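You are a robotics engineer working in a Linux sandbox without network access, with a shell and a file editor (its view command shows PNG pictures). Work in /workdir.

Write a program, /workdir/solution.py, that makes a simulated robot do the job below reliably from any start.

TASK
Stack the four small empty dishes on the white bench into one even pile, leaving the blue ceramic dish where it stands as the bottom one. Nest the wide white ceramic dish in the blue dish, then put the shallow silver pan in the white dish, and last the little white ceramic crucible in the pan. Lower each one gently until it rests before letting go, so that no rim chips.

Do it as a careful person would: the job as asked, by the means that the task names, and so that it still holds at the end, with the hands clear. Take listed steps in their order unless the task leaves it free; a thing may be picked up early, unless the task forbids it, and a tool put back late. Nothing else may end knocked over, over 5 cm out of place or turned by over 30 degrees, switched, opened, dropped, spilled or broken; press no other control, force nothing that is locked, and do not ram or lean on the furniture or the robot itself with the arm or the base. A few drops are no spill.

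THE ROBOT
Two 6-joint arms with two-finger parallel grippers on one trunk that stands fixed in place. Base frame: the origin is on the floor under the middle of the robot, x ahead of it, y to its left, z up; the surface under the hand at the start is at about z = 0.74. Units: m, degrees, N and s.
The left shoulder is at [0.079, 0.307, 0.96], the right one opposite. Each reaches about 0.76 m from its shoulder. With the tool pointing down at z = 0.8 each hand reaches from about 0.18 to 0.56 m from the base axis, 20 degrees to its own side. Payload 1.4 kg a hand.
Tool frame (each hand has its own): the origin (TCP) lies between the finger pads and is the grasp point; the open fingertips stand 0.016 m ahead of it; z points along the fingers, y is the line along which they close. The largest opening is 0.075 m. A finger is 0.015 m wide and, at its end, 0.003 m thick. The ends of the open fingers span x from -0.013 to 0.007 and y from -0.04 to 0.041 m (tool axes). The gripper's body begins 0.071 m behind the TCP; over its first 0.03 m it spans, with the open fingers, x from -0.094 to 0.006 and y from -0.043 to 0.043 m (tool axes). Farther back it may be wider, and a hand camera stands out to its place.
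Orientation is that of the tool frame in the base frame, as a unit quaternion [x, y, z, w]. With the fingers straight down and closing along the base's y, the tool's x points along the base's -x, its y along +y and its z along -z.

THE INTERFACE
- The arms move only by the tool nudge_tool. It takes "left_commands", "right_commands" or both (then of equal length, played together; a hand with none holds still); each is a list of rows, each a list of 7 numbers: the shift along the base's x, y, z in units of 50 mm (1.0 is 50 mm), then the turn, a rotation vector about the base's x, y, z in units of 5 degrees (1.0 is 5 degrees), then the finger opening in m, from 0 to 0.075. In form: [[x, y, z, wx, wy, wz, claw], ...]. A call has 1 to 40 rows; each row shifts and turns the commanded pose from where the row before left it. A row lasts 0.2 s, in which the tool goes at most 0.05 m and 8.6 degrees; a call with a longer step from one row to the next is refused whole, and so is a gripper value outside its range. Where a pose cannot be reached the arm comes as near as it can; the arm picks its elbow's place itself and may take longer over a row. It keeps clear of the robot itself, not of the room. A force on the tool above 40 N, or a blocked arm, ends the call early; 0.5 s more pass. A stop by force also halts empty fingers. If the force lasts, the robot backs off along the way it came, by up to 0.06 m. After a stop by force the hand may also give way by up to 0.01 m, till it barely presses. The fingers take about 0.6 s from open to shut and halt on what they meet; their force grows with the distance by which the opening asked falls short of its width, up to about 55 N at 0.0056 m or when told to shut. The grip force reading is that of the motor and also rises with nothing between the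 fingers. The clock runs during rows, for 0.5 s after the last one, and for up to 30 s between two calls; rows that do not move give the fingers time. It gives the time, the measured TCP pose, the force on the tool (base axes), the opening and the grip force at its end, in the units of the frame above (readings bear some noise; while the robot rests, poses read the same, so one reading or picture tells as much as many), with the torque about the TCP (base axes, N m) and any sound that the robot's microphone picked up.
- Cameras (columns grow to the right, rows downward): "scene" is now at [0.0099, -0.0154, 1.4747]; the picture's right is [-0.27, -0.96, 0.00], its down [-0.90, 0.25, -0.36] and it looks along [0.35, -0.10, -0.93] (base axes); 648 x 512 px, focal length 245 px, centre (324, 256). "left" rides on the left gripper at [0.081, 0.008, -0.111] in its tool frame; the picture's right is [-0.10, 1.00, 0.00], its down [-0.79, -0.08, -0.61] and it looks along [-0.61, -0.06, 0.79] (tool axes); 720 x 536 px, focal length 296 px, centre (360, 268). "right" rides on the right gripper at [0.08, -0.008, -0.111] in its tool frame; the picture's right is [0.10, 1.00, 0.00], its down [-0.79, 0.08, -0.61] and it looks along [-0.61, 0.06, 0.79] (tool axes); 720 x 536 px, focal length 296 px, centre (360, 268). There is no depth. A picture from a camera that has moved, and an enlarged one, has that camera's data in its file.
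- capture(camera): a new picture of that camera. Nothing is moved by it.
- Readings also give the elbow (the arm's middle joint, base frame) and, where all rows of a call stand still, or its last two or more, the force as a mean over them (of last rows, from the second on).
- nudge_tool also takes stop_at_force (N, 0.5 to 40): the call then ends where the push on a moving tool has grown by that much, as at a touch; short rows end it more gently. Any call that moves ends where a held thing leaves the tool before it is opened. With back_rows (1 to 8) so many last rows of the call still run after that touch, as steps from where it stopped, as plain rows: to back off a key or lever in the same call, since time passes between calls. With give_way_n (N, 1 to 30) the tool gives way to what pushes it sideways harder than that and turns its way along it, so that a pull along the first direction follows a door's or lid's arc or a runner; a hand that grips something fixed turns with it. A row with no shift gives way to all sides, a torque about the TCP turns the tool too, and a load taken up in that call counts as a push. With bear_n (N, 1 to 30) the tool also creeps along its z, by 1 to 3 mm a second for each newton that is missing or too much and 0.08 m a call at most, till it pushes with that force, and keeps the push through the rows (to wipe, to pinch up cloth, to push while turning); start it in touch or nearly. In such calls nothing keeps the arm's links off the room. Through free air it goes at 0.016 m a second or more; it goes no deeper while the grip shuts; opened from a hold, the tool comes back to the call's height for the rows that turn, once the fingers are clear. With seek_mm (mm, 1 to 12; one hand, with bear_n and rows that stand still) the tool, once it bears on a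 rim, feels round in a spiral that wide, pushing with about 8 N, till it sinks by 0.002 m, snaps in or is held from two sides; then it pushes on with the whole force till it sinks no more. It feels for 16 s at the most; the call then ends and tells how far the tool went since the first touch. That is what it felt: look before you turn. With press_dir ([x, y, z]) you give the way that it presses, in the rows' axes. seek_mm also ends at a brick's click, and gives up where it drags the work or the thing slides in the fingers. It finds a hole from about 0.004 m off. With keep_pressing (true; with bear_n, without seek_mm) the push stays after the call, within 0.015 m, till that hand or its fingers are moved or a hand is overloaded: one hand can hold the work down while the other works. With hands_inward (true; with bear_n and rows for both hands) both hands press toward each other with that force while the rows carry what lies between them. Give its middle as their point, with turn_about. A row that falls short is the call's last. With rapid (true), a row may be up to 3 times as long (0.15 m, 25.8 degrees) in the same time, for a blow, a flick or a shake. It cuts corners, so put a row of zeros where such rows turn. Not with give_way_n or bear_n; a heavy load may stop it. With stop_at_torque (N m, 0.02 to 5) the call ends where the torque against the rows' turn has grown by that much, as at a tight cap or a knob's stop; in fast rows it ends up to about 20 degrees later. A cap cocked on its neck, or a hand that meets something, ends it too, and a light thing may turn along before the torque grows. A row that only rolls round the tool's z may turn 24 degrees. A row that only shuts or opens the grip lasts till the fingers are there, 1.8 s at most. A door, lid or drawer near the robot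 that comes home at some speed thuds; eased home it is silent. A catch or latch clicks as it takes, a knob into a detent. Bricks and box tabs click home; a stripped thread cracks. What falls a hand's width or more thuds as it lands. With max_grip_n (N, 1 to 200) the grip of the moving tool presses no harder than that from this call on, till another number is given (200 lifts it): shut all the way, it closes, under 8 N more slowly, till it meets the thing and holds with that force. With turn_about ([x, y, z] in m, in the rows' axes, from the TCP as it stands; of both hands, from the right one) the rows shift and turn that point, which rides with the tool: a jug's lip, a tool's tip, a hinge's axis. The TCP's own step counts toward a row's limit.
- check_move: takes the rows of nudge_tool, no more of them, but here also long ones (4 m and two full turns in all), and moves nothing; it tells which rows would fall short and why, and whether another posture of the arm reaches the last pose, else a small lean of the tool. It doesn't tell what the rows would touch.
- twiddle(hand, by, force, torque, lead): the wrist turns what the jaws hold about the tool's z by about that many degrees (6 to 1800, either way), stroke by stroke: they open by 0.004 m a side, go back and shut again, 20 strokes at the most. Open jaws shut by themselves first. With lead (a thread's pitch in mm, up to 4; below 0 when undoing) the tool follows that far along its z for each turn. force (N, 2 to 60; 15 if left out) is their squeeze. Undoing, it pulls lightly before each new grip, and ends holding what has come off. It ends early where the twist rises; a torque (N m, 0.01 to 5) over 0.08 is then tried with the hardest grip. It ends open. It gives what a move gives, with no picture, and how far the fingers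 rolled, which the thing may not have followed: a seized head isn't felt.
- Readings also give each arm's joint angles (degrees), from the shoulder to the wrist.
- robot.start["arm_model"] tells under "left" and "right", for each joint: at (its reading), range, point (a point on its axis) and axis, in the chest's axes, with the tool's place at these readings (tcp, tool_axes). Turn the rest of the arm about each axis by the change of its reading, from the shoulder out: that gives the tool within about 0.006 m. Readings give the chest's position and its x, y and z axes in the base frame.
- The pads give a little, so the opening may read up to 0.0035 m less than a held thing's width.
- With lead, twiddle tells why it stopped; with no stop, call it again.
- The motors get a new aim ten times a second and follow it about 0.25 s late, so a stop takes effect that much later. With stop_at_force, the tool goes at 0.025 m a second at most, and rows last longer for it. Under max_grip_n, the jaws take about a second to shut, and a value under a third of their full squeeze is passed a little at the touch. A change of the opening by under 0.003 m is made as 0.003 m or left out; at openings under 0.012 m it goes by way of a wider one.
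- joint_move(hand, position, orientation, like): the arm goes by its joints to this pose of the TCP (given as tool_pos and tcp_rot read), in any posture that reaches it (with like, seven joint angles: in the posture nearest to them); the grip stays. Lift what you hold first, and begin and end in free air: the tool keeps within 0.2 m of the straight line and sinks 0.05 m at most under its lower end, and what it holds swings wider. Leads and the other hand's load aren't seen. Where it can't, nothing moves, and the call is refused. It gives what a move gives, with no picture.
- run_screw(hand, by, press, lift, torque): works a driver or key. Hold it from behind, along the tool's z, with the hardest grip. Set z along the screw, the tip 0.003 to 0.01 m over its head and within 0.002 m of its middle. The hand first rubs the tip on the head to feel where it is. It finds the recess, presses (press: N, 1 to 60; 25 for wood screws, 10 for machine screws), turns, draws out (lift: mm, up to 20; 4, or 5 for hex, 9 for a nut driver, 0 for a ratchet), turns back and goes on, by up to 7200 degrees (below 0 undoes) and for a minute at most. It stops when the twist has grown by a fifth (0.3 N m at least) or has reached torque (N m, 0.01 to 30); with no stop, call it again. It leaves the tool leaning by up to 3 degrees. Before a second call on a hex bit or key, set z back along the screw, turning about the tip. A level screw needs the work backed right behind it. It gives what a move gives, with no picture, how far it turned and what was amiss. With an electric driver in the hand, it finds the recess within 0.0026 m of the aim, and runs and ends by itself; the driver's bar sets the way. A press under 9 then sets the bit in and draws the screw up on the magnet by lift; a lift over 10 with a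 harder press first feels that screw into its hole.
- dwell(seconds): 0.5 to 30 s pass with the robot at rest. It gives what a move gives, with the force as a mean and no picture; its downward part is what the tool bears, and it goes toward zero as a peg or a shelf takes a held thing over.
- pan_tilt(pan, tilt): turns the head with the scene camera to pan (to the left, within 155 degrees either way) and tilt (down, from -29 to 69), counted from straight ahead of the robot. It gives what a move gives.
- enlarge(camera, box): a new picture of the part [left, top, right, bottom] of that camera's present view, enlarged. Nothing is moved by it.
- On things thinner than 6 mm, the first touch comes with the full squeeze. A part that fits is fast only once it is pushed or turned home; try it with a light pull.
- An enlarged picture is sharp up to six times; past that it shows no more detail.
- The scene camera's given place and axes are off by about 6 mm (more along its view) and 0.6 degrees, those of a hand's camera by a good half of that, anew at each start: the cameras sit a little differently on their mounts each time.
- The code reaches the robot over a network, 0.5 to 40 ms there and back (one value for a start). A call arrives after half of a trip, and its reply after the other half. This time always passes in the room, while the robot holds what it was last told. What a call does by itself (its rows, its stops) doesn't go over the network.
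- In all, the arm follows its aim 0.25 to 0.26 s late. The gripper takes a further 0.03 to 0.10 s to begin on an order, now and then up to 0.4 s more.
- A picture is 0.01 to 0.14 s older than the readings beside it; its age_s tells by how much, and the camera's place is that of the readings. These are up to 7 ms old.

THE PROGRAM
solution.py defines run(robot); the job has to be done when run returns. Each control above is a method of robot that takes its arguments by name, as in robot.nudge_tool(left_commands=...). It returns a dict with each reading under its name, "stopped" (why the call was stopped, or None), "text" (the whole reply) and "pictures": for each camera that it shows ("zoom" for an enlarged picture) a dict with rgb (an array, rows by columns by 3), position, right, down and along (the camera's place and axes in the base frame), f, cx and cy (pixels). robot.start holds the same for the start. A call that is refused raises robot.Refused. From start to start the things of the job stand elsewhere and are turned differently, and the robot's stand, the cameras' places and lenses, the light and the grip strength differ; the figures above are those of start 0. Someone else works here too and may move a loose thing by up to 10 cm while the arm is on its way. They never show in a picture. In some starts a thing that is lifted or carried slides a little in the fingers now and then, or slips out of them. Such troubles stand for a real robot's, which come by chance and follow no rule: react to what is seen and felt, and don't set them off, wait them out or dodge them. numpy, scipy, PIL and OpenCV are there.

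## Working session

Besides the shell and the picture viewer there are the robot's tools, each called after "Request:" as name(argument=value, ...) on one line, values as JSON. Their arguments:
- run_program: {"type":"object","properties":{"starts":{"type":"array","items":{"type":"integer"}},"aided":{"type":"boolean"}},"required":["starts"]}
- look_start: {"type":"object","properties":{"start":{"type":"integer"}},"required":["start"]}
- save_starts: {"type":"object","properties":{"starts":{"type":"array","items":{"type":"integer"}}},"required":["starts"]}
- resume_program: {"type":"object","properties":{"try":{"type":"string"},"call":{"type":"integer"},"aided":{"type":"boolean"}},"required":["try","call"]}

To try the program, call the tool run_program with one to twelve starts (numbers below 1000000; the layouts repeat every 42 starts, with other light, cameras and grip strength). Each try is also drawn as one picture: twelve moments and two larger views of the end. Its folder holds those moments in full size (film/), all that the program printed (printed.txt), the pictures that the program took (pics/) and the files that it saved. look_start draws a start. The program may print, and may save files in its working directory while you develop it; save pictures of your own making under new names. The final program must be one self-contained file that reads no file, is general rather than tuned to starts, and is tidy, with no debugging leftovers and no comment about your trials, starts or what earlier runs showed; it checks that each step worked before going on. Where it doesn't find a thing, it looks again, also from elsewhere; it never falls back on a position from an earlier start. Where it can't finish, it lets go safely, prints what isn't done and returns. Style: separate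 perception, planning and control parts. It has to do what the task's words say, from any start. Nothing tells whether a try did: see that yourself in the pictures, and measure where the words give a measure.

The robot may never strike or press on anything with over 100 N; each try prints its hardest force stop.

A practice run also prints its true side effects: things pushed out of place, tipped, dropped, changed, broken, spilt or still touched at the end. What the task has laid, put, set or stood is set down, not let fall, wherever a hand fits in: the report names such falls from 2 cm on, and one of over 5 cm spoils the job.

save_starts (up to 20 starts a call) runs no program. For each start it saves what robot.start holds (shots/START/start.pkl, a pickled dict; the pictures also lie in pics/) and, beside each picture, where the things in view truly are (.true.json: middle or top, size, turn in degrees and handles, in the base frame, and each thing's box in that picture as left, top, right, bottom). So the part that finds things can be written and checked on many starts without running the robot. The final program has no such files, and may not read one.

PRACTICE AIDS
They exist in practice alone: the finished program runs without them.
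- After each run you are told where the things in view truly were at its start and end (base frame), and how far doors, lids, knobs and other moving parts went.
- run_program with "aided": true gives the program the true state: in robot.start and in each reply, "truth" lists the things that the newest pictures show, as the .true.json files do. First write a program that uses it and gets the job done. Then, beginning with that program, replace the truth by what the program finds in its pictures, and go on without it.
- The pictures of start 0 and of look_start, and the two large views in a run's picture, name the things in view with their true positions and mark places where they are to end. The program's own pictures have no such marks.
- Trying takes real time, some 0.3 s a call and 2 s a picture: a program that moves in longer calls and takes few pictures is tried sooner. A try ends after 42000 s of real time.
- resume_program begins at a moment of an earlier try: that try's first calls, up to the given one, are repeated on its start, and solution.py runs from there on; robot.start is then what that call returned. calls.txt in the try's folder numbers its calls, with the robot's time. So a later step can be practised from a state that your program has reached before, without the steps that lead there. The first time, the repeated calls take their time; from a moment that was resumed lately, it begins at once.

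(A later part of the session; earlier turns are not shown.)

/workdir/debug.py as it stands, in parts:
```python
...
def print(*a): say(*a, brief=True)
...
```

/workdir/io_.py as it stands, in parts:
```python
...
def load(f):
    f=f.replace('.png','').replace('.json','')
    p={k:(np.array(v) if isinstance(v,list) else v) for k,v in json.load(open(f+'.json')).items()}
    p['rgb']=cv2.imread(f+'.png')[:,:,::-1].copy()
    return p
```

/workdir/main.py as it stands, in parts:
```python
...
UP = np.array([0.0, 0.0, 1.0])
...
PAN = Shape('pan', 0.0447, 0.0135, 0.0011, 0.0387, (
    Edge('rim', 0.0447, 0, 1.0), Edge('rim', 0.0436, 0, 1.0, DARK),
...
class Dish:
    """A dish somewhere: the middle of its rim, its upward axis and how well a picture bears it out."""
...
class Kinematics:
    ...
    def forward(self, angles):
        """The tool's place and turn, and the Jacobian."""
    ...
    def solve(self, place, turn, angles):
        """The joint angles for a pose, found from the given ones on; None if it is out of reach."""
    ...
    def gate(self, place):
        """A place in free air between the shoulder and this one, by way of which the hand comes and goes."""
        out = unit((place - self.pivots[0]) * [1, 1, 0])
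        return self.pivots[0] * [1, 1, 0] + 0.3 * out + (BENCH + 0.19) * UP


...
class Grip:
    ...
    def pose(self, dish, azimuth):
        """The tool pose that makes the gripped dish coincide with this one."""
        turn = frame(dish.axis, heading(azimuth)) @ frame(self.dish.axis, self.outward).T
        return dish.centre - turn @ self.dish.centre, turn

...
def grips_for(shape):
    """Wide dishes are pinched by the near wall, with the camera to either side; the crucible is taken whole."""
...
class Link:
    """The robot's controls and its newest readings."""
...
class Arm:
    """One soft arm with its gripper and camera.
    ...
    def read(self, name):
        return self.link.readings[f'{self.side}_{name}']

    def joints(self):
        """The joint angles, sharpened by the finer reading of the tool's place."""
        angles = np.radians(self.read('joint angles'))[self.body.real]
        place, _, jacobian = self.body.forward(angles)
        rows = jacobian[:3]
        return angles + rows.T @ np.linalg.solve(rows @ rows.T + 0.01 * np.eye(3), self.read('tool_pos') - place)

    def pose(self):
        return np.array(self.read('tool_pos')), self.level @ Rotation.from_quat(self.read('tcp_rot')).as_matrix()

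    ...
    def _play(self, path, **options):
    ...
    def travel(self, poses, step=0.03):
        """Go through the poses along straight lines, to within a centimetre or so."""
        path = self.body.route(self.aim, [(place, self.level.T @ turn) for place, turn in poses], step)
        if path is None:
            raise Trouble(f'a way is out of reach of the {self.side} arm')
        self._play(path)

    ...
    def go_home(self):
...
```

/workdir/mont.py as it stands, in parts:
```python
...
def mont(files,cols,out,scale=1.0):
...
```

View /workdir/v/m.png

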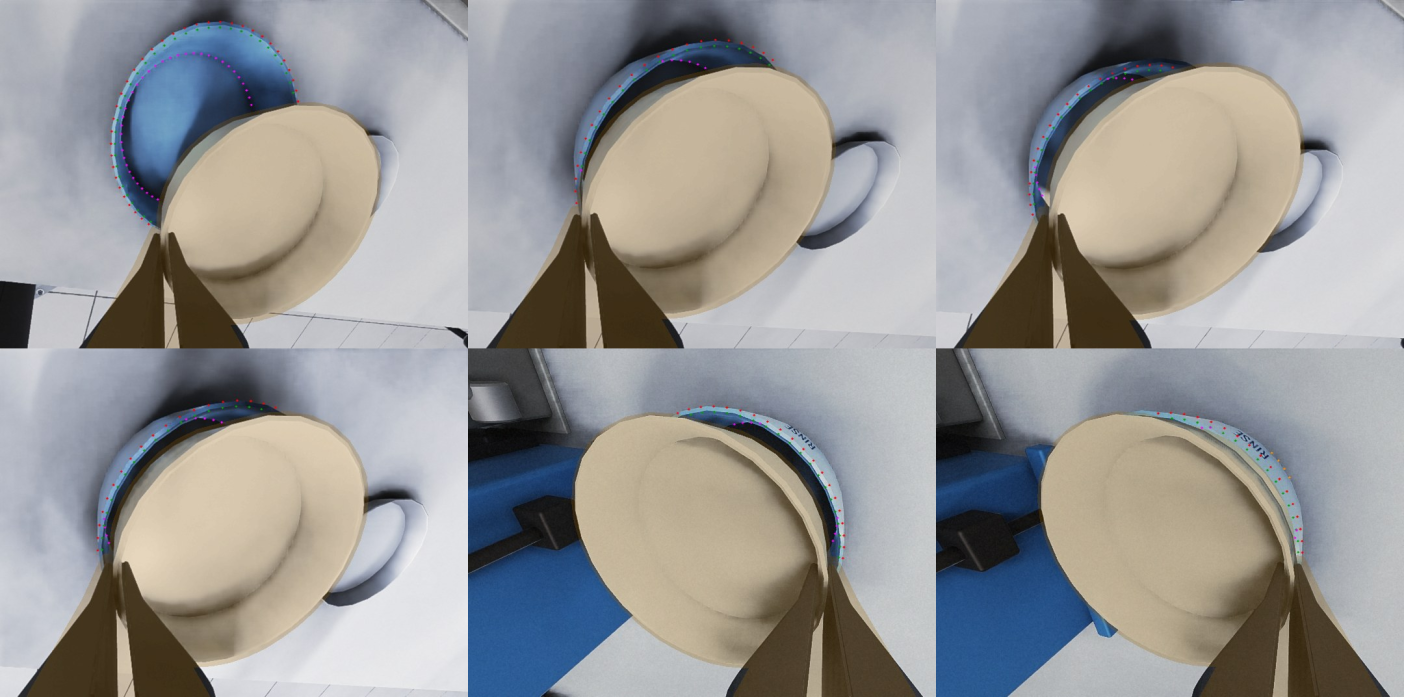

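```bash
cd /workdir; python3 - <<'E'
import pickle,numpy as np
np.set_printoptions(precision=1,suppress=True,linewidth=200,sign='+',floatmode='fixed')
for e in pickle.load(open('/workdir/runs/012_start21/log.pkl','rb')):
    if e['kind']=='creep' and 125<e['n']<152: print(e['n'],'q',np.degrees(e['q']).round(),'moved',np.degrees(e['q']-e['q0']),'lead',np.degrees(e['aim']-e['q']),'sag',np.degrees(e['sag'])[1:4] if e['held'] else '')
E
sed -n '139,144p' runs/012_start21/calls.txt | cut -c1-400; grep PLAN runs/012_start21/log.txt
```

```text
126 q [ +44.0  +43.0  +89.0  +35.0 +100.0  -47.0] moved [ -1.0  -0.8 +12.3 -13.5  -1.2  -1.1] lead [-0.4 -0.8 +0.6 -0.7 -0.8 -0.4] sag 
128 q [+43.0 +47.0 +88.0 +31.0 +99.0 -47.0] moved [-0.8 +4.0 -0.9 -4.4 -0.6 -0.4] lead [-0.3 +0.5 -0.1 -0.3 -0.7 -0.6] sag 
129 q [+43.0 +46.0 +89.0 +31.0 +99.0 -47.0] moved [-0.1 -0.1 +1.1 +0.3 -0.3 -0.3] lead [-0.3 -0.8 -0.1 +0.5 -0.4 -0.3] sag 
130 q [+44.0 +46.0 +89.0 +31.0 +99.0 -48.0] moved [+0.2 -0.1 -0.1 +0.2 +0.5 -0.2] lead [+0.3 -0.7 -0.8 +0.3 +0.4 -0.1] sag 
132 q [ +44.0  +47.0  +88.0  +31.0 +100.0  -47.0] moved [+0.5 +0.2 -1.3 +0.0 +0.2 +0.6] lead [+0.2 +0.5 -0.4 +0.3 +0.2 +0.6] sag 
133 q [ +44.0  +47.0  +88.0  +31.0 +100.0  -47.0] moved [-0.3 +0.1 +0.3 -0.0 -0.0 +0.4] lead [-0.2 +0.4 -0.1 +0.3 +0.3 +0.2] sag 
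134 q [ +44.0  +47.0  +88.0  +31.0 +100.0  -47.0] moved [+0.2 -0.0 +0.1 +0.2 +0.0 -0.6] lead [+0.1 +0.4 -0.2 +0.1 +0.2 -0.4] sag 
137 q [ +44.0  +44.0  +87.0  +36.0 +100.0  -47.0] moved [-0.3 -2.7 -1.6 +4.6 -0.0 -0.1] lead [+0.0 -0.9 -0.3 +0.4 -1.0 -0.1] sag [-0.7 -0.4 -0.9]
141 q [+51.0 +53.0 +64.0 +46.0 +86.0 -99.0] moved [-4.3 +0.2 +2.5 -0.3 -4.0 -4.7] lead [-0.2 +1.2 -1.5 +1.3 -0.6 -0.1] sag [-0.8 -0.5 -1.5]
142 q [+51.0 +52.0 +63.0 +47.0 +86.0 -99.0] moved [-0.2 -0.9 -0.6 +0.3 +0.8 -0.0] lead [-0.3 -0.2 -1.0 +0.5 +0.1 -0.1] sag [-0.9 -0.6 -1.6]
143 q [+51.0 +52.0 +63.0 +44.0 +86.0 -99.0] moved [-0.2 +0.3 -0.2 -2.9 -0.5 -0.0] lead [-0.2 +1.7 -0.7 +0.6 -0.4 -0.1] sag [-0.9 -0.6 -1.6]
144 q [+51.0 +54.0 +64.0 +44.0 +86.0 -99.0] moved [+0.3 +1.2 +1.3 +0.1 -0.1 -0.0] lead [-0.1 +1.6 -1.2 +1.3 -0.3 -0.1] sag [-0.8 -0.5 -1.5]
145 q [+51.0 +54.0 +64.0 +45.0 +86.0 -99.0] moved [-0.2 +0.1 -0.0 +1.1 +0.3 -0.1] lead [-0.2 +1.5 -1.5 +1.0 +0.0 +0.0] sag [-0.8 -0.5 -1.5]
147 q [+50.0 +54.0 +62.0 +46.0 +86.0 -99.0] moved [-0.4 +0.6 -2.0 +0.9 -0.2 +0.2] lead [-0.4 +1.6 -2.2 +1.6 -0.6 -0.2] sag [-0.9 -0.5 -1.5]
148 q [+50.0 +54.0 +61.0 +47.0 +86.0 -99.0] moved [-0.3 +0.3 -1.6 +1.3 -0.2 -0.1] lead [-0.3 +1.3 -1.1 +0.9 -0.6 -0.4] sag [-0.9 -0.5 -1.5]
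150 q [+50.0 +56.0 +61.0 +45.0 +86.0 -99.0] moved [+0.4 +1.3 +0.2 -1.9 -0.1 +0.0] lead [+0.1 +1.1 +0.2 -0.1 -0.6 -0.4] sag [-0.9 -0.5 -1.5]
151 q [+51.0 +56.0 +62.0 +44.0 +86.0 -99.0] moved [+0.3 -0.2 +1.1 -1.7 -0.1 +0.0] lead [+0.0 -0.5 +0.4 +1.0 -0.5 -0.4] sag [-0.9 -0.5 -1.6]
139 183.2 s nudge_tool
140 183.2 s enlarge
141 185.3 s nudge_tool
142 186.4 s nudge_tool
143 187.8 s nudge_tool
144 189.3 s nudge_tool
  7 PLAN white dish right 1.00 [  0. -15.] [0. 0.] 
 66 PLAN white dish right 1.00 [  0. -15.] [0. 0.] 
118 PLAN white dish left 0.44 [ 0. 15.] [  0. -60.] 
189 PLAN white dish right 1.00 [  0. -15.] [0. 0.] 
228 PLAN pan right 0.99 [  0. -19.] [-12.   0.] 
264 PLAN crucible right 0.86 [-38.   0.] [36.  0.] 
```

```bash
cd /workdir; cat main.py > solution.py; cat >> solution.py <<'E'

import pickle
def run(robot):
    L=Link(robot); a=Arm(L,'right'); a.go_home(); out=[]
    g=grips_for(PAN)[1]; p,R=g.pose(Dish(PAN,np.array([.5,-.12,.87]),UP),0.1)
    a.travel([(a.body.gate(p),R),(p,R)]); q0=a.aim.copy()
    def rec(tag):
        out.append(dict(tag=tag,aim=a.aim.copy(),q=a.joints(),raw=np.radians(a.read('joint angles'))[a.body.real],p=a.pose()[0],w=np.r_[a.read('ft_force'),a.read('ft_torque')],J=a.body.forward(a.joints())[2],pc=a.body.forward(a.aim)[0]))
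    wave=np.r_[np.arange(1,7),np.arange(5,-7,-1),np.arange(-5,1)]
    for j in(1,2,3):
        for k in wave:
            q=q0.copy(); q[j]+=np.radians(.3*k); a._play([q]); rec(f'j{j}')
    for k in wave:
        a._play([a.body.solve(p+UP*.002*k,R,q0)]); rec('z')
    print(L.readings['text'])
    pickle.dump(out,open('log.pkl','wb'))
E
```

```text
(no output)
```

Request:
run_program(starts=[21], aided=true)

```text
start 21: the program ran to its end; ended at 79 s after 98 calls; force stops 0; side effects: none; picture: runs/013_start21/film.png
truly, at the start (base frame, m): etching dish middle [0.494, 0.019, 0.755], turned 123.0 degrees; rinsing dish middle [0.469, -0.165, 0.76], turned -33.0 degrees; weighing pan middle [0.472, -0.324, 0.748], turned 133.0 degrees; crucible middle [0.473, 0.18, 0.76], turned -20.0 degrees; lower grip lever middle [0.592, -0.281, 0.872], turned to 0.0 degrees (shut 0.0, open 55.0); sanding disc middle [0.635, 0.395, 0.965], turned to 0.0 degrees (shut 0.0, open 360.0); upper left grip jaw middle [0.638, -0.364, 0.995], slid to 0.0 (shut 0.0, open 0.003); upper right grip jaw middle [0.638, -0.395, 0.995], slid to 0.0 (shut 0.0, open 0.003); upper grip lever middle [0.592, -0.478, 0.922], turned to 0.0 degrees (shut 0.0, open 55.0); crosshead middle [0.642, -0.385, 1.219], slid to -0.0 (shut 0.0, open 0.28); belt tension lever middle [0.692, 0.205, 0.944], turned to -0.0 degrees (shut 0.0, open 40.0)
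truly, at the end (base frame, m): etching dish middle [0.494, 0.019, 0.755], turned 123.0 degrees; rinsing dish middle [0.469, -0.165, 0.76], turned -33.0 degrees; weighing pan middle [0.472, -0.324, 0.748], turned 133.0 degrees; crucible middle [0.473, 0.18, 0.76], turned -20.0 degrees; lower grip lever middle [0.592, -0.281, 0.872], turned to 0.0 degrees (shut 0.0, open 55.0); lower left grip jaw middle [0.638, -0.364, 0.859], slid to 0.0 (shut 0.0, open 0.003); lower right grip jaw middle [0.638, -0.395, 0.859], slid to 0.0 (shut 0.0, open 0.003); upper left grip jaw middle [0.638, -0.364, 0.995], slid to 0.0 (shut 0.0, open 0.003); sanding disc middle [0.635, 0.395, 0.965], turned to 0.0 degrees (shut 0.0, open 360.0); upper right grip jaw middle [0.638, -0.395, 0.995], slid to 0.0 (shut 0.0, open 0.003); upper grip lever middle [0.592, -0.478, 0.922], turned to 0.0 degrees (shut 0.0, open 55.0); belt tension lever middle [0.692, 0.205, 0.944], turned to -0.0 degrees (shut 0.0, open 40.0)
truly, parts that move: lower grip lever turns from 0 (shut) to 55 (open) degrees: 0 at the start, 0 to 0 on the way, 0 at the end; sanding disc turns from 0 (shut) to 360 (open) degrees: 0 at the start, 0 to 0 on the way, 0 at the end; upper left grip jaw slides from 0 (shut) to 3 (open) mm: 0 at the start, 0 to 0 on the way, 0 at the end; upper right grip jaw slides from 0 (shut) to 3 (open) mm: 0 at the start, 0 to 0 on the way, 0 at the end; upper grip lever turns from 0 (shut) to 55 (open) degrees: 0 at the start, 0 to 0 on the way, 0 at the end; crosshead slides from 0 (shut) to 280 (open) mm: -0 at the start, -0 to -0 on the way, -0 at the end; belt tension lever turns from 0 (shut) to 40 (open) degrees: -0 at the start, -0 to -0 on the way, -0 at the end; lower left grip jaw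 slides from 0 (shut) to 3 (open) mm: 0 at the start, 0 to 0 on the way, 0 at the end
t: 79.0
left_tool_pos: [0.2947, 0.4131, 0.9703]
left_tcp_rot: [-0.001, 1.0, 0.005, -0.001]
left_ft_force: [-0.3, 0.3, -0.1]
left_ft_torque: [-0.02, -0.02, -0.03]
left_width: 0.0749
left_grip_force: 0.1
left_joint angles: [-21.7, 6.2, 0.0, 100.4, 73.4, 90.6, -21.7]
left_elbow: [0.105, 0.3179, 1.222]
right_tool_pos: [0.4532, -0.1281, 0.8724]
right_tcp_rot: [0.732, -0.661, 0.111, -0.121]
right_ft_force: [-0.7, 0.8, -2.0]
right_ft_torque: [0.04, -0.05, 0.01]
right_width: 0.0749
right_grip_force: 0.0
right_joint angles: [32.2, 27.1, 0.0, 98.6, 37.2, 98.4, -64.9]
right_elbow: [0.1789, -0.2251, 1.1951]
right joints allow a turn about the tool's z of: [190.0, -50.0]
chest position: [-0.0001, 0.0, 0.96]
chest axes: [[1.0, 0.0, 0.0], [0.0, 1.0, 0.0], [0.0, 0.0, 1.0]]
head pan, tilt: [-12.2, 49.0]
```

```bash
cd /workdir; cat > plot.py <<'E'
import cv2,numpy as np
def panel(series,title,w=440,h=230):
    im=np.full((h,w,3),255,np.uint8); allv=np.concatenate([np.asarray(s) for s in series]); lo,hi=allv.min(),allv.max(); hi+=1e-9
    Y=lambda v:int(h-12-(v-lo)/(hi-lo)*(h-34))
    if lo<0<hi: cv2.line(im,(0,Y(0)),(w,Y(0)),(200,200,200))
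    for s,c in zip(series,[(0,0,0),(0,0,255),(255,0,0),(0,160,0),(200,0,200),(0,160,255)]):
        cv2.polylines(im,[np.array([(int(5+i*(w-10)/(len(s)-1)),Y(v)) for i,v in enumerate(s)])],False,c,1,cv2.LINE_AA)
    cv2.putText(im,f'{title} [{lo:.2f},{hi:.2f}]',(4,14),0,.45,(0,0,0),1,cv2.LINE_AA); cv2.rectangle(im,(0,0),(w-1,h-1),(120,120,120)); return im
E
python3 - <<'E'
import pickle,numpy as np,glob
from plot import *; from mont import mont
L=pickle.load(open(sorted(glob.glob('runs/*_start21/log.pkl'))[-1],'rb'))
aim=np.degrees([e['aim'] for e in L]); q=np.degrees([e['q'] for e in L]); raw=np.degrees([e['raw'] for e in L]); tau=np.array([e['J'].T@e['w'] for e in L]); m=aim[-1]
ims=[]
for j in(1,2,3): ims+=[panel([aim[:,j]-m[j],q[:,j]-m[j],raw[:,j]-m[j]],f'j{j} aim,q,raw'),panel([aim[:,j]-q[:,j]],'lead'),panel([tau[:,j]],'tau')]
e=np.array([x['p']-x['pc'] for x in L])*1000
ims+=[panel(e.T,'pos err xyz'),panel([aim[:,0]-m[0],q[:,0]-m[0]],'j0'),panel([aim[:,4]-m[4],q[:,4]-m[4]],'j4')]
mont(ims,3,'v/m.png')
E
```

```text
(no output)
```

View /workdir/v/m.png

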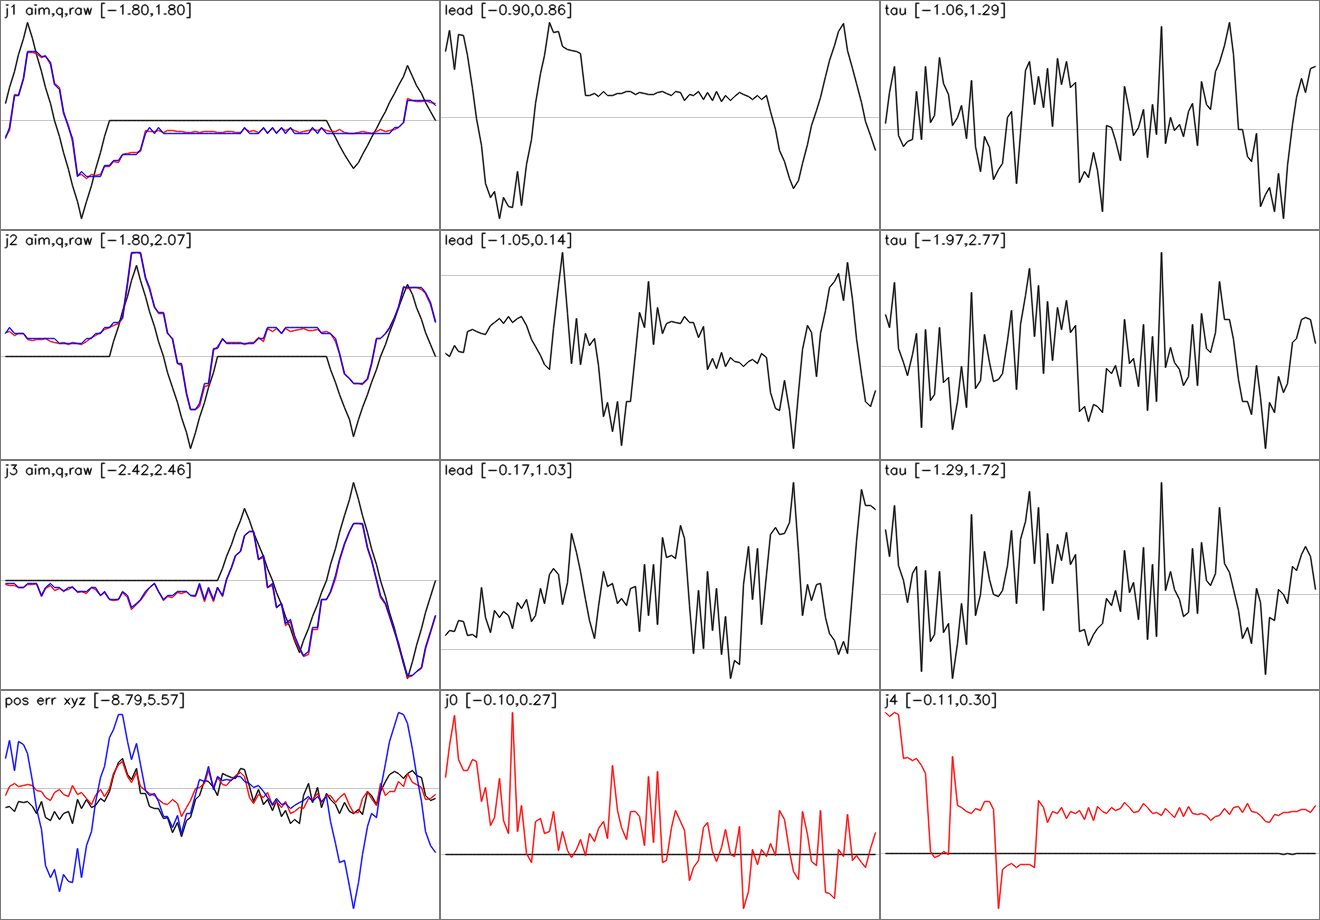

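```bash
cd /workdir && ls && cat build.sh && wc -l src/*.py debug.py && cat src/a_head.py
```

```text
__pycache__
brief.sh
build.sh
ctl.py
debug.py
dev.py
ed.py
fits.pkl
io_.py
kin.py
main.py
mont.py
per.py
pics
plot.py
prof.py
reach.py
runs
shots
show.py
solution.py
src
st.py
start0
t1.py
t10.py
t2.py
t3.py
t4.py
t5.py
t6.py
t7.py
t8.py
t9.py
tab.py
v
#!/bin/sh
cd /workdir; cat src/a_head.py src/b_perc.py src/c_survey.py src/d_plan.py src/e_ctl.py > main.py
if [ "$1" = final ]; then cp main.py solution.py; else cat main.py debug.py > solution.py; fi
python3 -c "import ast;ast.parse(open('/workdir/solution.py').read())"
  195 src/a_head.py
  214 src/b_perc.py
  138 src/c_survey.py
  190 src/d_plan.py
  354 src/e_ctl.py
   74 debug.py
 1165 total
"""Stack the four dishes: white dish in the blue one, then the pan, then the crucible.

Perception fits models of the dishes to the edges in a picture. The head camera
finds them; the hand cameras measure them against the fingertips, because the
read pose of a hand is off by more than a rim grip allows. Planning picks the
hand and the side to grip from. Control moves the soft arms and checks each step.
Lengths are in metres and angles in radians.
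"""
from collections import Counter
from dataclasses import dataclass, replace

import cv2
import numpy as np
from scipy import ndimage
from scipy.spatial.transform import Rotation

BENCH = 0.74
UP = np.array([0.0, 0.0, 1.0])


class Trouble(Exception):
    """A step did not work; the job looks again and goes on from what it sees."""


# ------------------------------------------------------------------ geometry

def unit(vector):
    return np.asarray(vector, float) / np.linalg.norm(vector)


def heading(azimuth):
    return np.array([np.cos(azimuth), np.sin(azimuth), 0.0])


def turn_by(vector):
    """The rotation matrix of a rotation vector."""
    angle = np.linalg.norm(vector)
    if angle < 1e-12:
        return np.eye(3)
    x, y, z = vector / angle
    cross = np.array([[0, -z, y], [z, 0, -x], [-y, x, 0]])
    return np.eye(3) + np.sin(angle) * cross + (1 - np.cos(angle)) * cross @ cross


def turn_vector(matrix):
    return Rotation.from_matrix(matrix).as_rotvec()


def angle_between(a, b):
    return np.arctan2(np.linalg.norm(np.cross(a, b)), a @ b)


def turn_onto(a, b):
    """The shortest rotation that takes direction a to direction b."""
    axis = np.cross(a, b)
    return turn_by(axis / max(np.linalg.norm(axis), 1e-12) * angle_between(a, b))


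def across(axis):
    """Two unit vectors at right angles to the axis and to each other."""
    first = unit(np.cross([0.0, 1.0, 0.0] if abs(axis[1]) < 0.9 else [1.0, 0.0, 0.0], axis))
    return first, np.cross(axis, first)


def spokes(axis, count):
    first, second = across(axis)
    angles = np.arange(count) * 2 * np.pi / count
    return np.cos(angles)[:, None] * first + np.sin(angles)[:, None] * second


def apart(a, b):
    """The level distance between two points."""
    return np.linalg.norm((a - b)[..., :2], axis=-1)


# ------------------------------------------------------ the dishes and the hand

GREY = (1 / 3, 1 / 3, 1 / 3)
DARK = (-1 / 3, -1 / 3, -1 / 3)
WARM = (0.6, 0.4, 0.0)


@dataclass(frozen=True)
class Edge:
    """A circle on a dish that shows as an edge. At the rim, its inner side is brighter in the tint."""
    part: str
    radius: float
    depth: float
    weight: float
    tint: tuple = GREY


@dataclass(frozen=True)
class Shape:
    name: str
    radius: float
    height: float
    wall: float
    foot: float
    edges: tuple
    shade: tuple             # the range of its brightness, as a share of the bench's
    seat: float = 0.0        # height of its rim over the rim of the dish that it nests in
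    askew: float = 0.0       # from this tilt on it does not sit evenly
    flare: float = 0.0       # lean of the wall where it is pinched; 0 if it is gripped whole
    grip_depth: float = 0.0  # how far below the rim the fingertips go
    open_to: float = 0.0     # finger opening on the way in
    let_go_by: float = 0.0   # by how much the fingers open to let it go
    aside: float = 0.0       # how far off centre it is set down, to leave room for the outer finger
    squeeze: float = 200.0   # limit of the grip force in newtons
    load: float = 0.0        # weight in newtons


BLUE = Shape('blue dish', 0.0598, 0.040, 0.0021, 0.0500, (
    Edge('rim', 0.0598, 0, 1.0, (-0.3, 0.3, 0.7)), Edge('rim', 0.0577, 0, 0.6, (-0.7, -0.3, 0.0)),
    Edge('floor', 0.0488, 0.037, 0.4), Edge('foot', 0.0503, 0.0385, 0.4)), (0.6, 1.4))
WHITE = Shape('white dish', 0.0598, 0.030, 0.0023, 0.0520, (
    Edge('rim', 0.0598, 0, 1.0, WARM), Edge('rim', 0.0575, 0, 0.5, DARK),
    Edge('floor', 0.0488, 0.027, 0.4), Edge('foot', 0.0526, 0.0275, 0.3)), (0.6, 1.5),
    seat=0.015, askew=np.radians(4), flare=np.radians(15), grip_depth=0.010, open_to=0.022,
    let_go_by=0.005, load=2.0)
PAN = Shape('pan', 0.0447, 0.0135, 0.0011, 0.0387, (
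    Edge('rim', 0.0447, 0, 1.0), Edge('rim', 0.0436, 0, 1.0, DARK),
    Edge('floor', 0.0385, 0.012, 0.7), Edge('foot', 0.0387, 0.0125, 0.2)), (0.35, 1.1),
    seat=-0.0115, askew=np.radians(6), flare=np.radians(19), grip_depth=0.0075, open_to=0.016,
    let_go_by=0.004, aside=0.0015, load=0.1)
CRUCIBLE = Shape('crucible', 0.0209, 0.040, 0.0027, 0.0127, (
    Edge('rim', 0.0209, 0, 1.0, WARM), Edge('rim', 0.0182, 0, 1.0, DARK),
    Edge('foot', 0.0127, 0.040, 0.4)), (0.7, 1.4),
    seat=0.027, askew=np.radians(12), grip_depth=0.022, open_to=0.064,
    let_go_by=0.016, squeeze=20.0, load=0.3)
PILE = (BLUE, WHITE, PAN, CRUCIBLE)

TIP = np.array([0.0068, 0.0, 0.015])  # the corner of a fingertip that the hand camera sees, tool axes
TIP_GAP = 0.003                       # by so much these corners stand wider than the opening
FINGER = ((0.017, 0.0, 0.008, 0.003), (-0.012, -0.022, 0.008, 0.009),
          (-0.067, -0.06, 0.010, 0.023))  # cross-sections: z, from x, to x, thickness


def gripper_parts(opening):
    """The corners of the convex parts of the fingers and the palm, in tool axes."""
    parts = [[(x, side * (opening / 2 + y), z) for z, x0, x1, thick in FINGER[k:k + 2]
              for x in (x0, x1) for y in (0, thick)] for k in (0, 1) for side in (-1, 1)]
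    parts.append([(x, y, z) for x in (-0.094, 0.008) for y in (-0.05, 0.05) for z in (-0.067, -0.09)])
    return np.array(parts)


@dataclass(frozen=True, eq=False)
class Dish:
    """A dish somewhere: the middle of its rim, its upward axis and how well a picture bears it out."""
    shape: Shape
    centre: np.ndarray
    axis: np.ndarray
    score: float = 0.0

    def moved(self, shift):
        return replace(self, centre=self.centre + shift)

    def seen_from(self, place, turn):
        return replace(self, centre=(self.centre - place) @ turn, axis=self.axis @ turn)

    def carried_by(self, place, turn):
        return replace(self, centre=place + turn @ self.centre, axis=turn @ self.axis)

    def seat_for(self, shape):
        return Dish(shape, self.centre + shape.seat * self.axis, self.axis)

    def tilt(self):
        return angle_between(self.axis, UP)

    def bounds(self, margin):
        ring = spokes(self.axis, 36)
        return np.r_[self.centre + ring * (self.shape.radius + margin),
                     self.centre - self.axis * self.shape.height + ring * (self.shape.foot + margin)]

    def distance(self, points):
        """How far the points are from the cylinder that holds the dish."""
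        out = apart(points, self.centre) - self.shape.radius
        over = points[..., 2] - self.centre[2]
        return np.where((out > 0) & (over > 0), np.hypot(out, over), np.maximum(out, over))

    def hides(self, eye, points, margin=0.001):
        """Which of the points the dish hides from the eye."""
        shape, rays = self.shape, points - eye
        depths = np.linspace(0, shape.height, 8)[:, None]
        sink = -(rays @ self.axis)
        reach = (depths - (self.centre - eye) @ self.axis) / np.where(np.abs(sink) < 1e-9, 1e-9, sink)
        off = np.linalg.norm(eye + reach[..., None] * rays - (self.centre - depths * self.axis)[:, None], axis=-1)
        before = (reach > 0) & (reach < 0.995)
        within = before & (off < shape.radius + (shape.foot - shape.radius) * depths / shape.height + margin)
        through_mouth = (off[0] < shape.radius - shape.wall - margin) & (within == before).all(0) & ~before[-1]
        return within.any(0) & ~(before[0] & through_mouth)


def standing(shape, point):
    return Dish(shape, np.array([point[0], point[1], BENCH + shape.height]), UP)
```

```bash
cd /workdir && cat src/b_perc.py
```

```text
# ---------------------------------------------------------------- perception

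SURE = 0.42  # the least agreement of a fit that is believed


class View:
    """A picture with its camera."""

    def __init__(self, picture):
        self.rgb = picture['rgb'].astype(np.float32)
        self.eye = np.array(picture['position'], float)
        left, _, right = np.linalg.svd(np.array([picture[key] for key in ('right', 'down', 'along')], float))
        self.axes = left @ right
        self.focal = picture['f']
        self.middle = np.array([picture['cx'], picture['cy']]) - 0.5
        self.blocked = np.zeros(self.rgb.shape[:2], bool)
        self._slopes = {}

    def to_pixels(self, local):
        return self.middle + self.focal * local[..., :2] / np.maximum(local[..., 2:], 1e-3)

    def project(self, points):
        return self.to_pixels((points - self.eye) @ self.axes.T)

    def rays(self, pixels):
        flat = (pixels - self.middle) / self.focal
        return np.concatenate([flat, np.ones_like(flat[..., :1])], -1) @ self.axes

    def at_height(self, point, height):
        """The point at this height that lies on the same line of sight."""
        return self.eye + (point - self.eye) * (height - self.eye[2]) / (point[2] - self.eye[2])

    def scale(self, point):
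        """Pixels per metre at the point."""
        return self.focal / max((point - self.eye) @ self.axes[2], 0.02)

    def box_around(self, points, pad):
        size = np.array(self.blocked.shape[::-1])
        pixels = self.project(np.asarray(points))
        low = np.clip(pixels.min(0) - pad, 0, size - 40)
        high = np.clip(pixels.max(0) + pad, low + 40, size)
        return [int(value) for value in (*low, *high)]

    def block(self, bodies):
        """Leave out what lies behind these convex bodies, each given by its corners."""
        mask = np.ones(self.blocked.shape, np.uint8)
        for corners in bodies:
            cv2.fillConvexPoly(mask, cv2.convexHull(np.rint(self.project(corners)).astype(np.int32)), 0)
        self.blocked |= cv2.distanceTransform(mask, cv2.DIST_L2, 3) <= 0.001 * self.scale(bodies[0][0]) + 2

    def shows(self, pixels):
        height, width = self.blocked.shape
        u, v = np.rint(pixels[..., 0]).astype(int), np.rint(pixels[..., 1]).astype(int)
        inside = (u >= 3) & (u < width - 3) & (v >= 3) & (v < height - 3)
        return inside & ~self.blocked[np.clip(v, 0, height - 1), np.clip(u, 0, width - 1)]

    @staticmethod
    def sample(image, pixels):
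        flat = pixels.reshape(-1, pixels.shape[-2], 2).astype(np.float32)
        values = cv2.remap(image, flat, None, cv2.INTER_LINEAR, borderMode=cv2.BORDER_REPLICATE)
        return values.reshape(*pixels.shape[:-1], -1)

    def colours(self, points):
        return self.sample(self.rgb, self.project(points))

    def contrast(self, edge, pixels, outward, blur=1.0):
        """The height of the step across the edge at these pixels, in grey levels."""
        key = (edge.tint, round(blur, 1))
        if key not in self._slopes:
            smooth = cv2.GaussianBlur(self.rgb @ np.float32(edge.tint), (0, 0), key[1])
            self._slopes[key] = np.dstack([cv2.Sobel(smooth, -1, 1, 0), cv2.Sobel(smooth, -1, 0, 1)]) * key[1] * 0.31
        step = -(self.sample(self._slopes[key], pixels) * outward).sum(-1) * self.shows(pixels)
        return step if edge.part == 'rim' else np.abs(step)


def squash(step, knee=6.0):
    return step / (np.abs(step) + knee)


def outline(view, dish, edge, others, count=120):
    """Points round an edge, their pixels, the outward normals in the picture, and which are in plain sight."""
    shape, radial = dish.shape, spokes(dish.axis, count)
    points = dish.centre - edge.depth * dish.axis + edge.radius * radial
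    pixels = view.project(points)
    along = view.project(points + 1e-4 * np.cross(dish.axis, radial)) - pixels
    normals = along[:, ::-1] * [1, -1] / np.maximum(np.linalg.norm(along, axis=1, keepdims=True), 1e-12)
    normals *= np.sign(((view.project(points + 1e-4 * radial) - pixels) * normals).sum(1))[:, None]
    seen = np.ones(count, bool)
    if edge.part == 'floor':
        seen = ~dish.hides(view.eye, points - 0.002 * radial + 0.001 * dish.axis)
    elif edge.part == 'foot':
        facing = radial - dish.axis * (shape.radius - shape.foot) / shape.height
        sight = view.eye - points
        seen = (facing * sight).sum(1) > 0.1 * np.linalg.norm(sight, axis=1)
    for other in others:
        seen &= ~other.hides(view.eye, points)
    return points, pixels, normals, seen


def agreement(view, dish, others=()):
    """From 0 to 1: how much of the dish's visible outline lies on edges of the picture."""
    total, weight = 0.0, 15.0
    for edge in dish.shape.edges:
        _, pixels, normals, seen = outline(view, dish, edge, others)
        seen &= view.shows(pixels)
        near = pixels + np.array([-1.0, 0.0, 1.0])[:, None, None] * normals
        step = ndimage.uniform_filter1d(view.contrast(edge, near, normals), 3, axis=1, mode='wrap').max(0)
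        total += edge.weight * squash(np.maximum(step, 0))[seen].sum()
        weight += edge.weight * seen.sum()
    return total / weight


def nearest_edges(view, edge, pixels, normals, spread):
    """For each outline pixel: how far along its normal the best edge lies, and how good that edge is."""
    shifts = np.linspace(-2.5, 2.5, 25) * spread
    step = view.contrast(edge, pixels + shifts[:, None, None] * normals, normals, 1.0 if spread < 3 else 1.5)
    step = np.maximum(ndimage.uniform_filter1d(step, 3, axis=1, mode='wrap'), 0)
    low, mid, high = step[:-2], step[1:-1], step[2:]
    merit = ((mid > low) & (mid >= high)) * squash(mid, 10.0) * np.exp(-0.25 * (shifts[1:-1, None] / spread) ** 2)
    best = merit.argmax(0), np.arange(len(pixels))
    fine = 0.5 * (high - low)[best] / np.maximum((2 * mid - low - high)[best], 1e-6)
    return shifts[best[0] + 1] + np.clip(fine, -0.5, 0.5) * (shifts[1] - shifts[0]), merit[best]


def refine(view, dish, others=(), lean=0.1):
    """Draw the dish onto the nearest edges; its axis is expected to be right within about lean."""
    expected = dish.axis
    prior = np.array([0.02, 0.02, 0.02, lean, lean]) ** -2
    for reach in (0.003, 0.003, 0.002, 0.002, 0.0012, 0.0012, 0.0007, 0.0007, 0.0004, 0.0004):
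        spread = max(reach * view.scale(dish.centre), 1.0)
        tips = np.array(across(dish.axis))
        rows, misses, weights = [], [], []
        for edge in dish.shape.edges:
            points, pixels, normals, seen = outline(view, dish, edge, others)
            miss, merit = nearest_edges(view, edge, pixels, normals, spread)
            moves = [*np.eye(3), *(np.cross(tip, points - dish.centre) for tip in tips)]
            rows.append(np.stack([((view.project(points + 1e-5 * move) - pixels) * normals).sum(1) * 1e5
                                  for move in moves], 1))
            misses.append(miss)
            weights.append(edge.weight * merit * (seen & view.shows(pixels)))
        rows, miss, weight = np.vstack(rows), np.concatenate(misses), np.concatenate(weights)
        pull = prior * np.r_[0, 0, 0, tips @ np.cross(dish.axis, expected)]
        change = np.zeros(5)
        for _ in range(4):
            trust = 0.3 * weight / (spread ** 2 + ((miss - rows @ change) / 0.6) ** 2)
            change = np.linalg.solve(rows.T @ (trust[:, None] * rows) + np.diag(prior), rows.T @ (trust * miss) + pull)
        dish = replace(dish, centre=dish.centre + change[:3], axis=turn_by(change[3:] @ tips) @ dish.axis)
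    return replace(dish, score=agreement(view, dish, others))


def candidates(view, guess, span, others=(), keep=6):
    """The places within span of the guess where the dish's outline best meets the picture's edges."""
    first, second = across(guess.axis)
    grid = np.arange(-span, span + 1e-6, 0.0015)
    sight = unit(guess.centre - view.eye)
    sight /= max(abs(sight @ guess.axis), 0.5)
    depths = np.arange(-3, 4) * min(span / 3, 0.005)
    centres = guess.centre + depths[:, None, None, None] * sight + grid[:, None, None] * first + grid[:, None] * second
    local = ((centres - view.eye) @ view.axes.T).astype(np.float32)
    blur = float(np.clip(0.0009 * view.scale(guess.centre), 1.0, 3.0))
    total = np.zeros(centres.shape[:3], np.float32)
    for edge in guess.shape.edges:
        points, _, normals, seen = outline(view, guess, edge, others, 36)
        for point, normal in zip(points[seen], normals[seen]):
            pixels = view.to_pixels(local + view.axes @ (point - guess.centre))
            total += edge.weight * squash(view.contrast(edge, pixels, normal, blur))
    peaks = np.argwhere(total == ndimage.maximum_filter(total, (3, 5, 5)))
    peaks = peaks[np.argsort(-total[tuple(peaks.T)])[:keep]]
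    return [replace(guess, centre=centres[tuple(peak)]) for peak in peaks]


def locate(view, guess, span, others=(), lean=0.1):
    """The best fit of a dish within span of the guess; the others may hide parts of it."""
    starts = [guess, *candidates(view, guess, span, others)]
    return max((refine(view, start, others, lean) for start in starts), key=lambda dish: dish.score)


def find_fingertips(view, place, turn, opening):
    """The lines of sight to both fingertips in tool axes, or None unless both stand out clearly."""
    grey, zoom, tips = cv2.GaussianBlur(view.rgb.mean(2), (0, 0), 0.8), 3, []
    for side in (-1, 1):
        tip = place + turn @ (TIP + [0, side * (opening + TIP_GAP) / 2, 0])
        mm = view.scale(tip) * 1e-3 * zoom
        size = int(30 * mm / zoom)
        centre = view.project(tip) + [0, 3 * mm / zoom]
        patch = cv2.resize(cv2.getRectSubPix(grey, (size, size), tuple(centre)), None, fx=zoom, fy=zoom)
        dark, light = np.percentile(patch[-size:], 8), np.median(patch[:size])
        labels, _ = ndimage.label(patch < dark + 0.3 * (light - dark))
        rows, columns = np.nonzero(labels == np.bincount(labels[-size:].ravel(), minlength=2)[1:].argmax() + 1)
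        if light < 1.5 * dark or not len(rows) or rows.min() == 0:
            return None
        top = rows.min()
        narrow, wide = (np.sum(rows == top + int(below * mm)) / mm for below in (2, 6))
        if not (2.0 < narrow < 5.5 and 4.0 < wide < 10.5):
            return None
        spot = np.array([columns[rows < top + 1.5 * mm].mean(), top])
        tips.append(centre + (spot - (size * zoom - 1) / 2) / zoom)
    return view.rays(np.array(tips)) @ turn


def eye_from_fingertips(sightings):
    """Where the hand camera sits in tool axes, from (opening, lines of sight) pairs; None if they disagree."""
    rows, values = [[0, 0, 0, 0.1]], [0.1 * TIP_GAP]
    for opening, rays in sightings:
        for side, ray in zip((-1, 1), rays):
            for normal in across(unit(ray)):
                rows.append([*normal, -side * normal[1] / 2])
                values.append(normal @ (TIP + [0, side * opening / 2, 0]))
    solution = np.linalg.lstsq(rows, values, rcond=None)[0]
    return solution[:3] if np.abs(np.array(rows) @ solution - values).max() < 0.0005 else None
```

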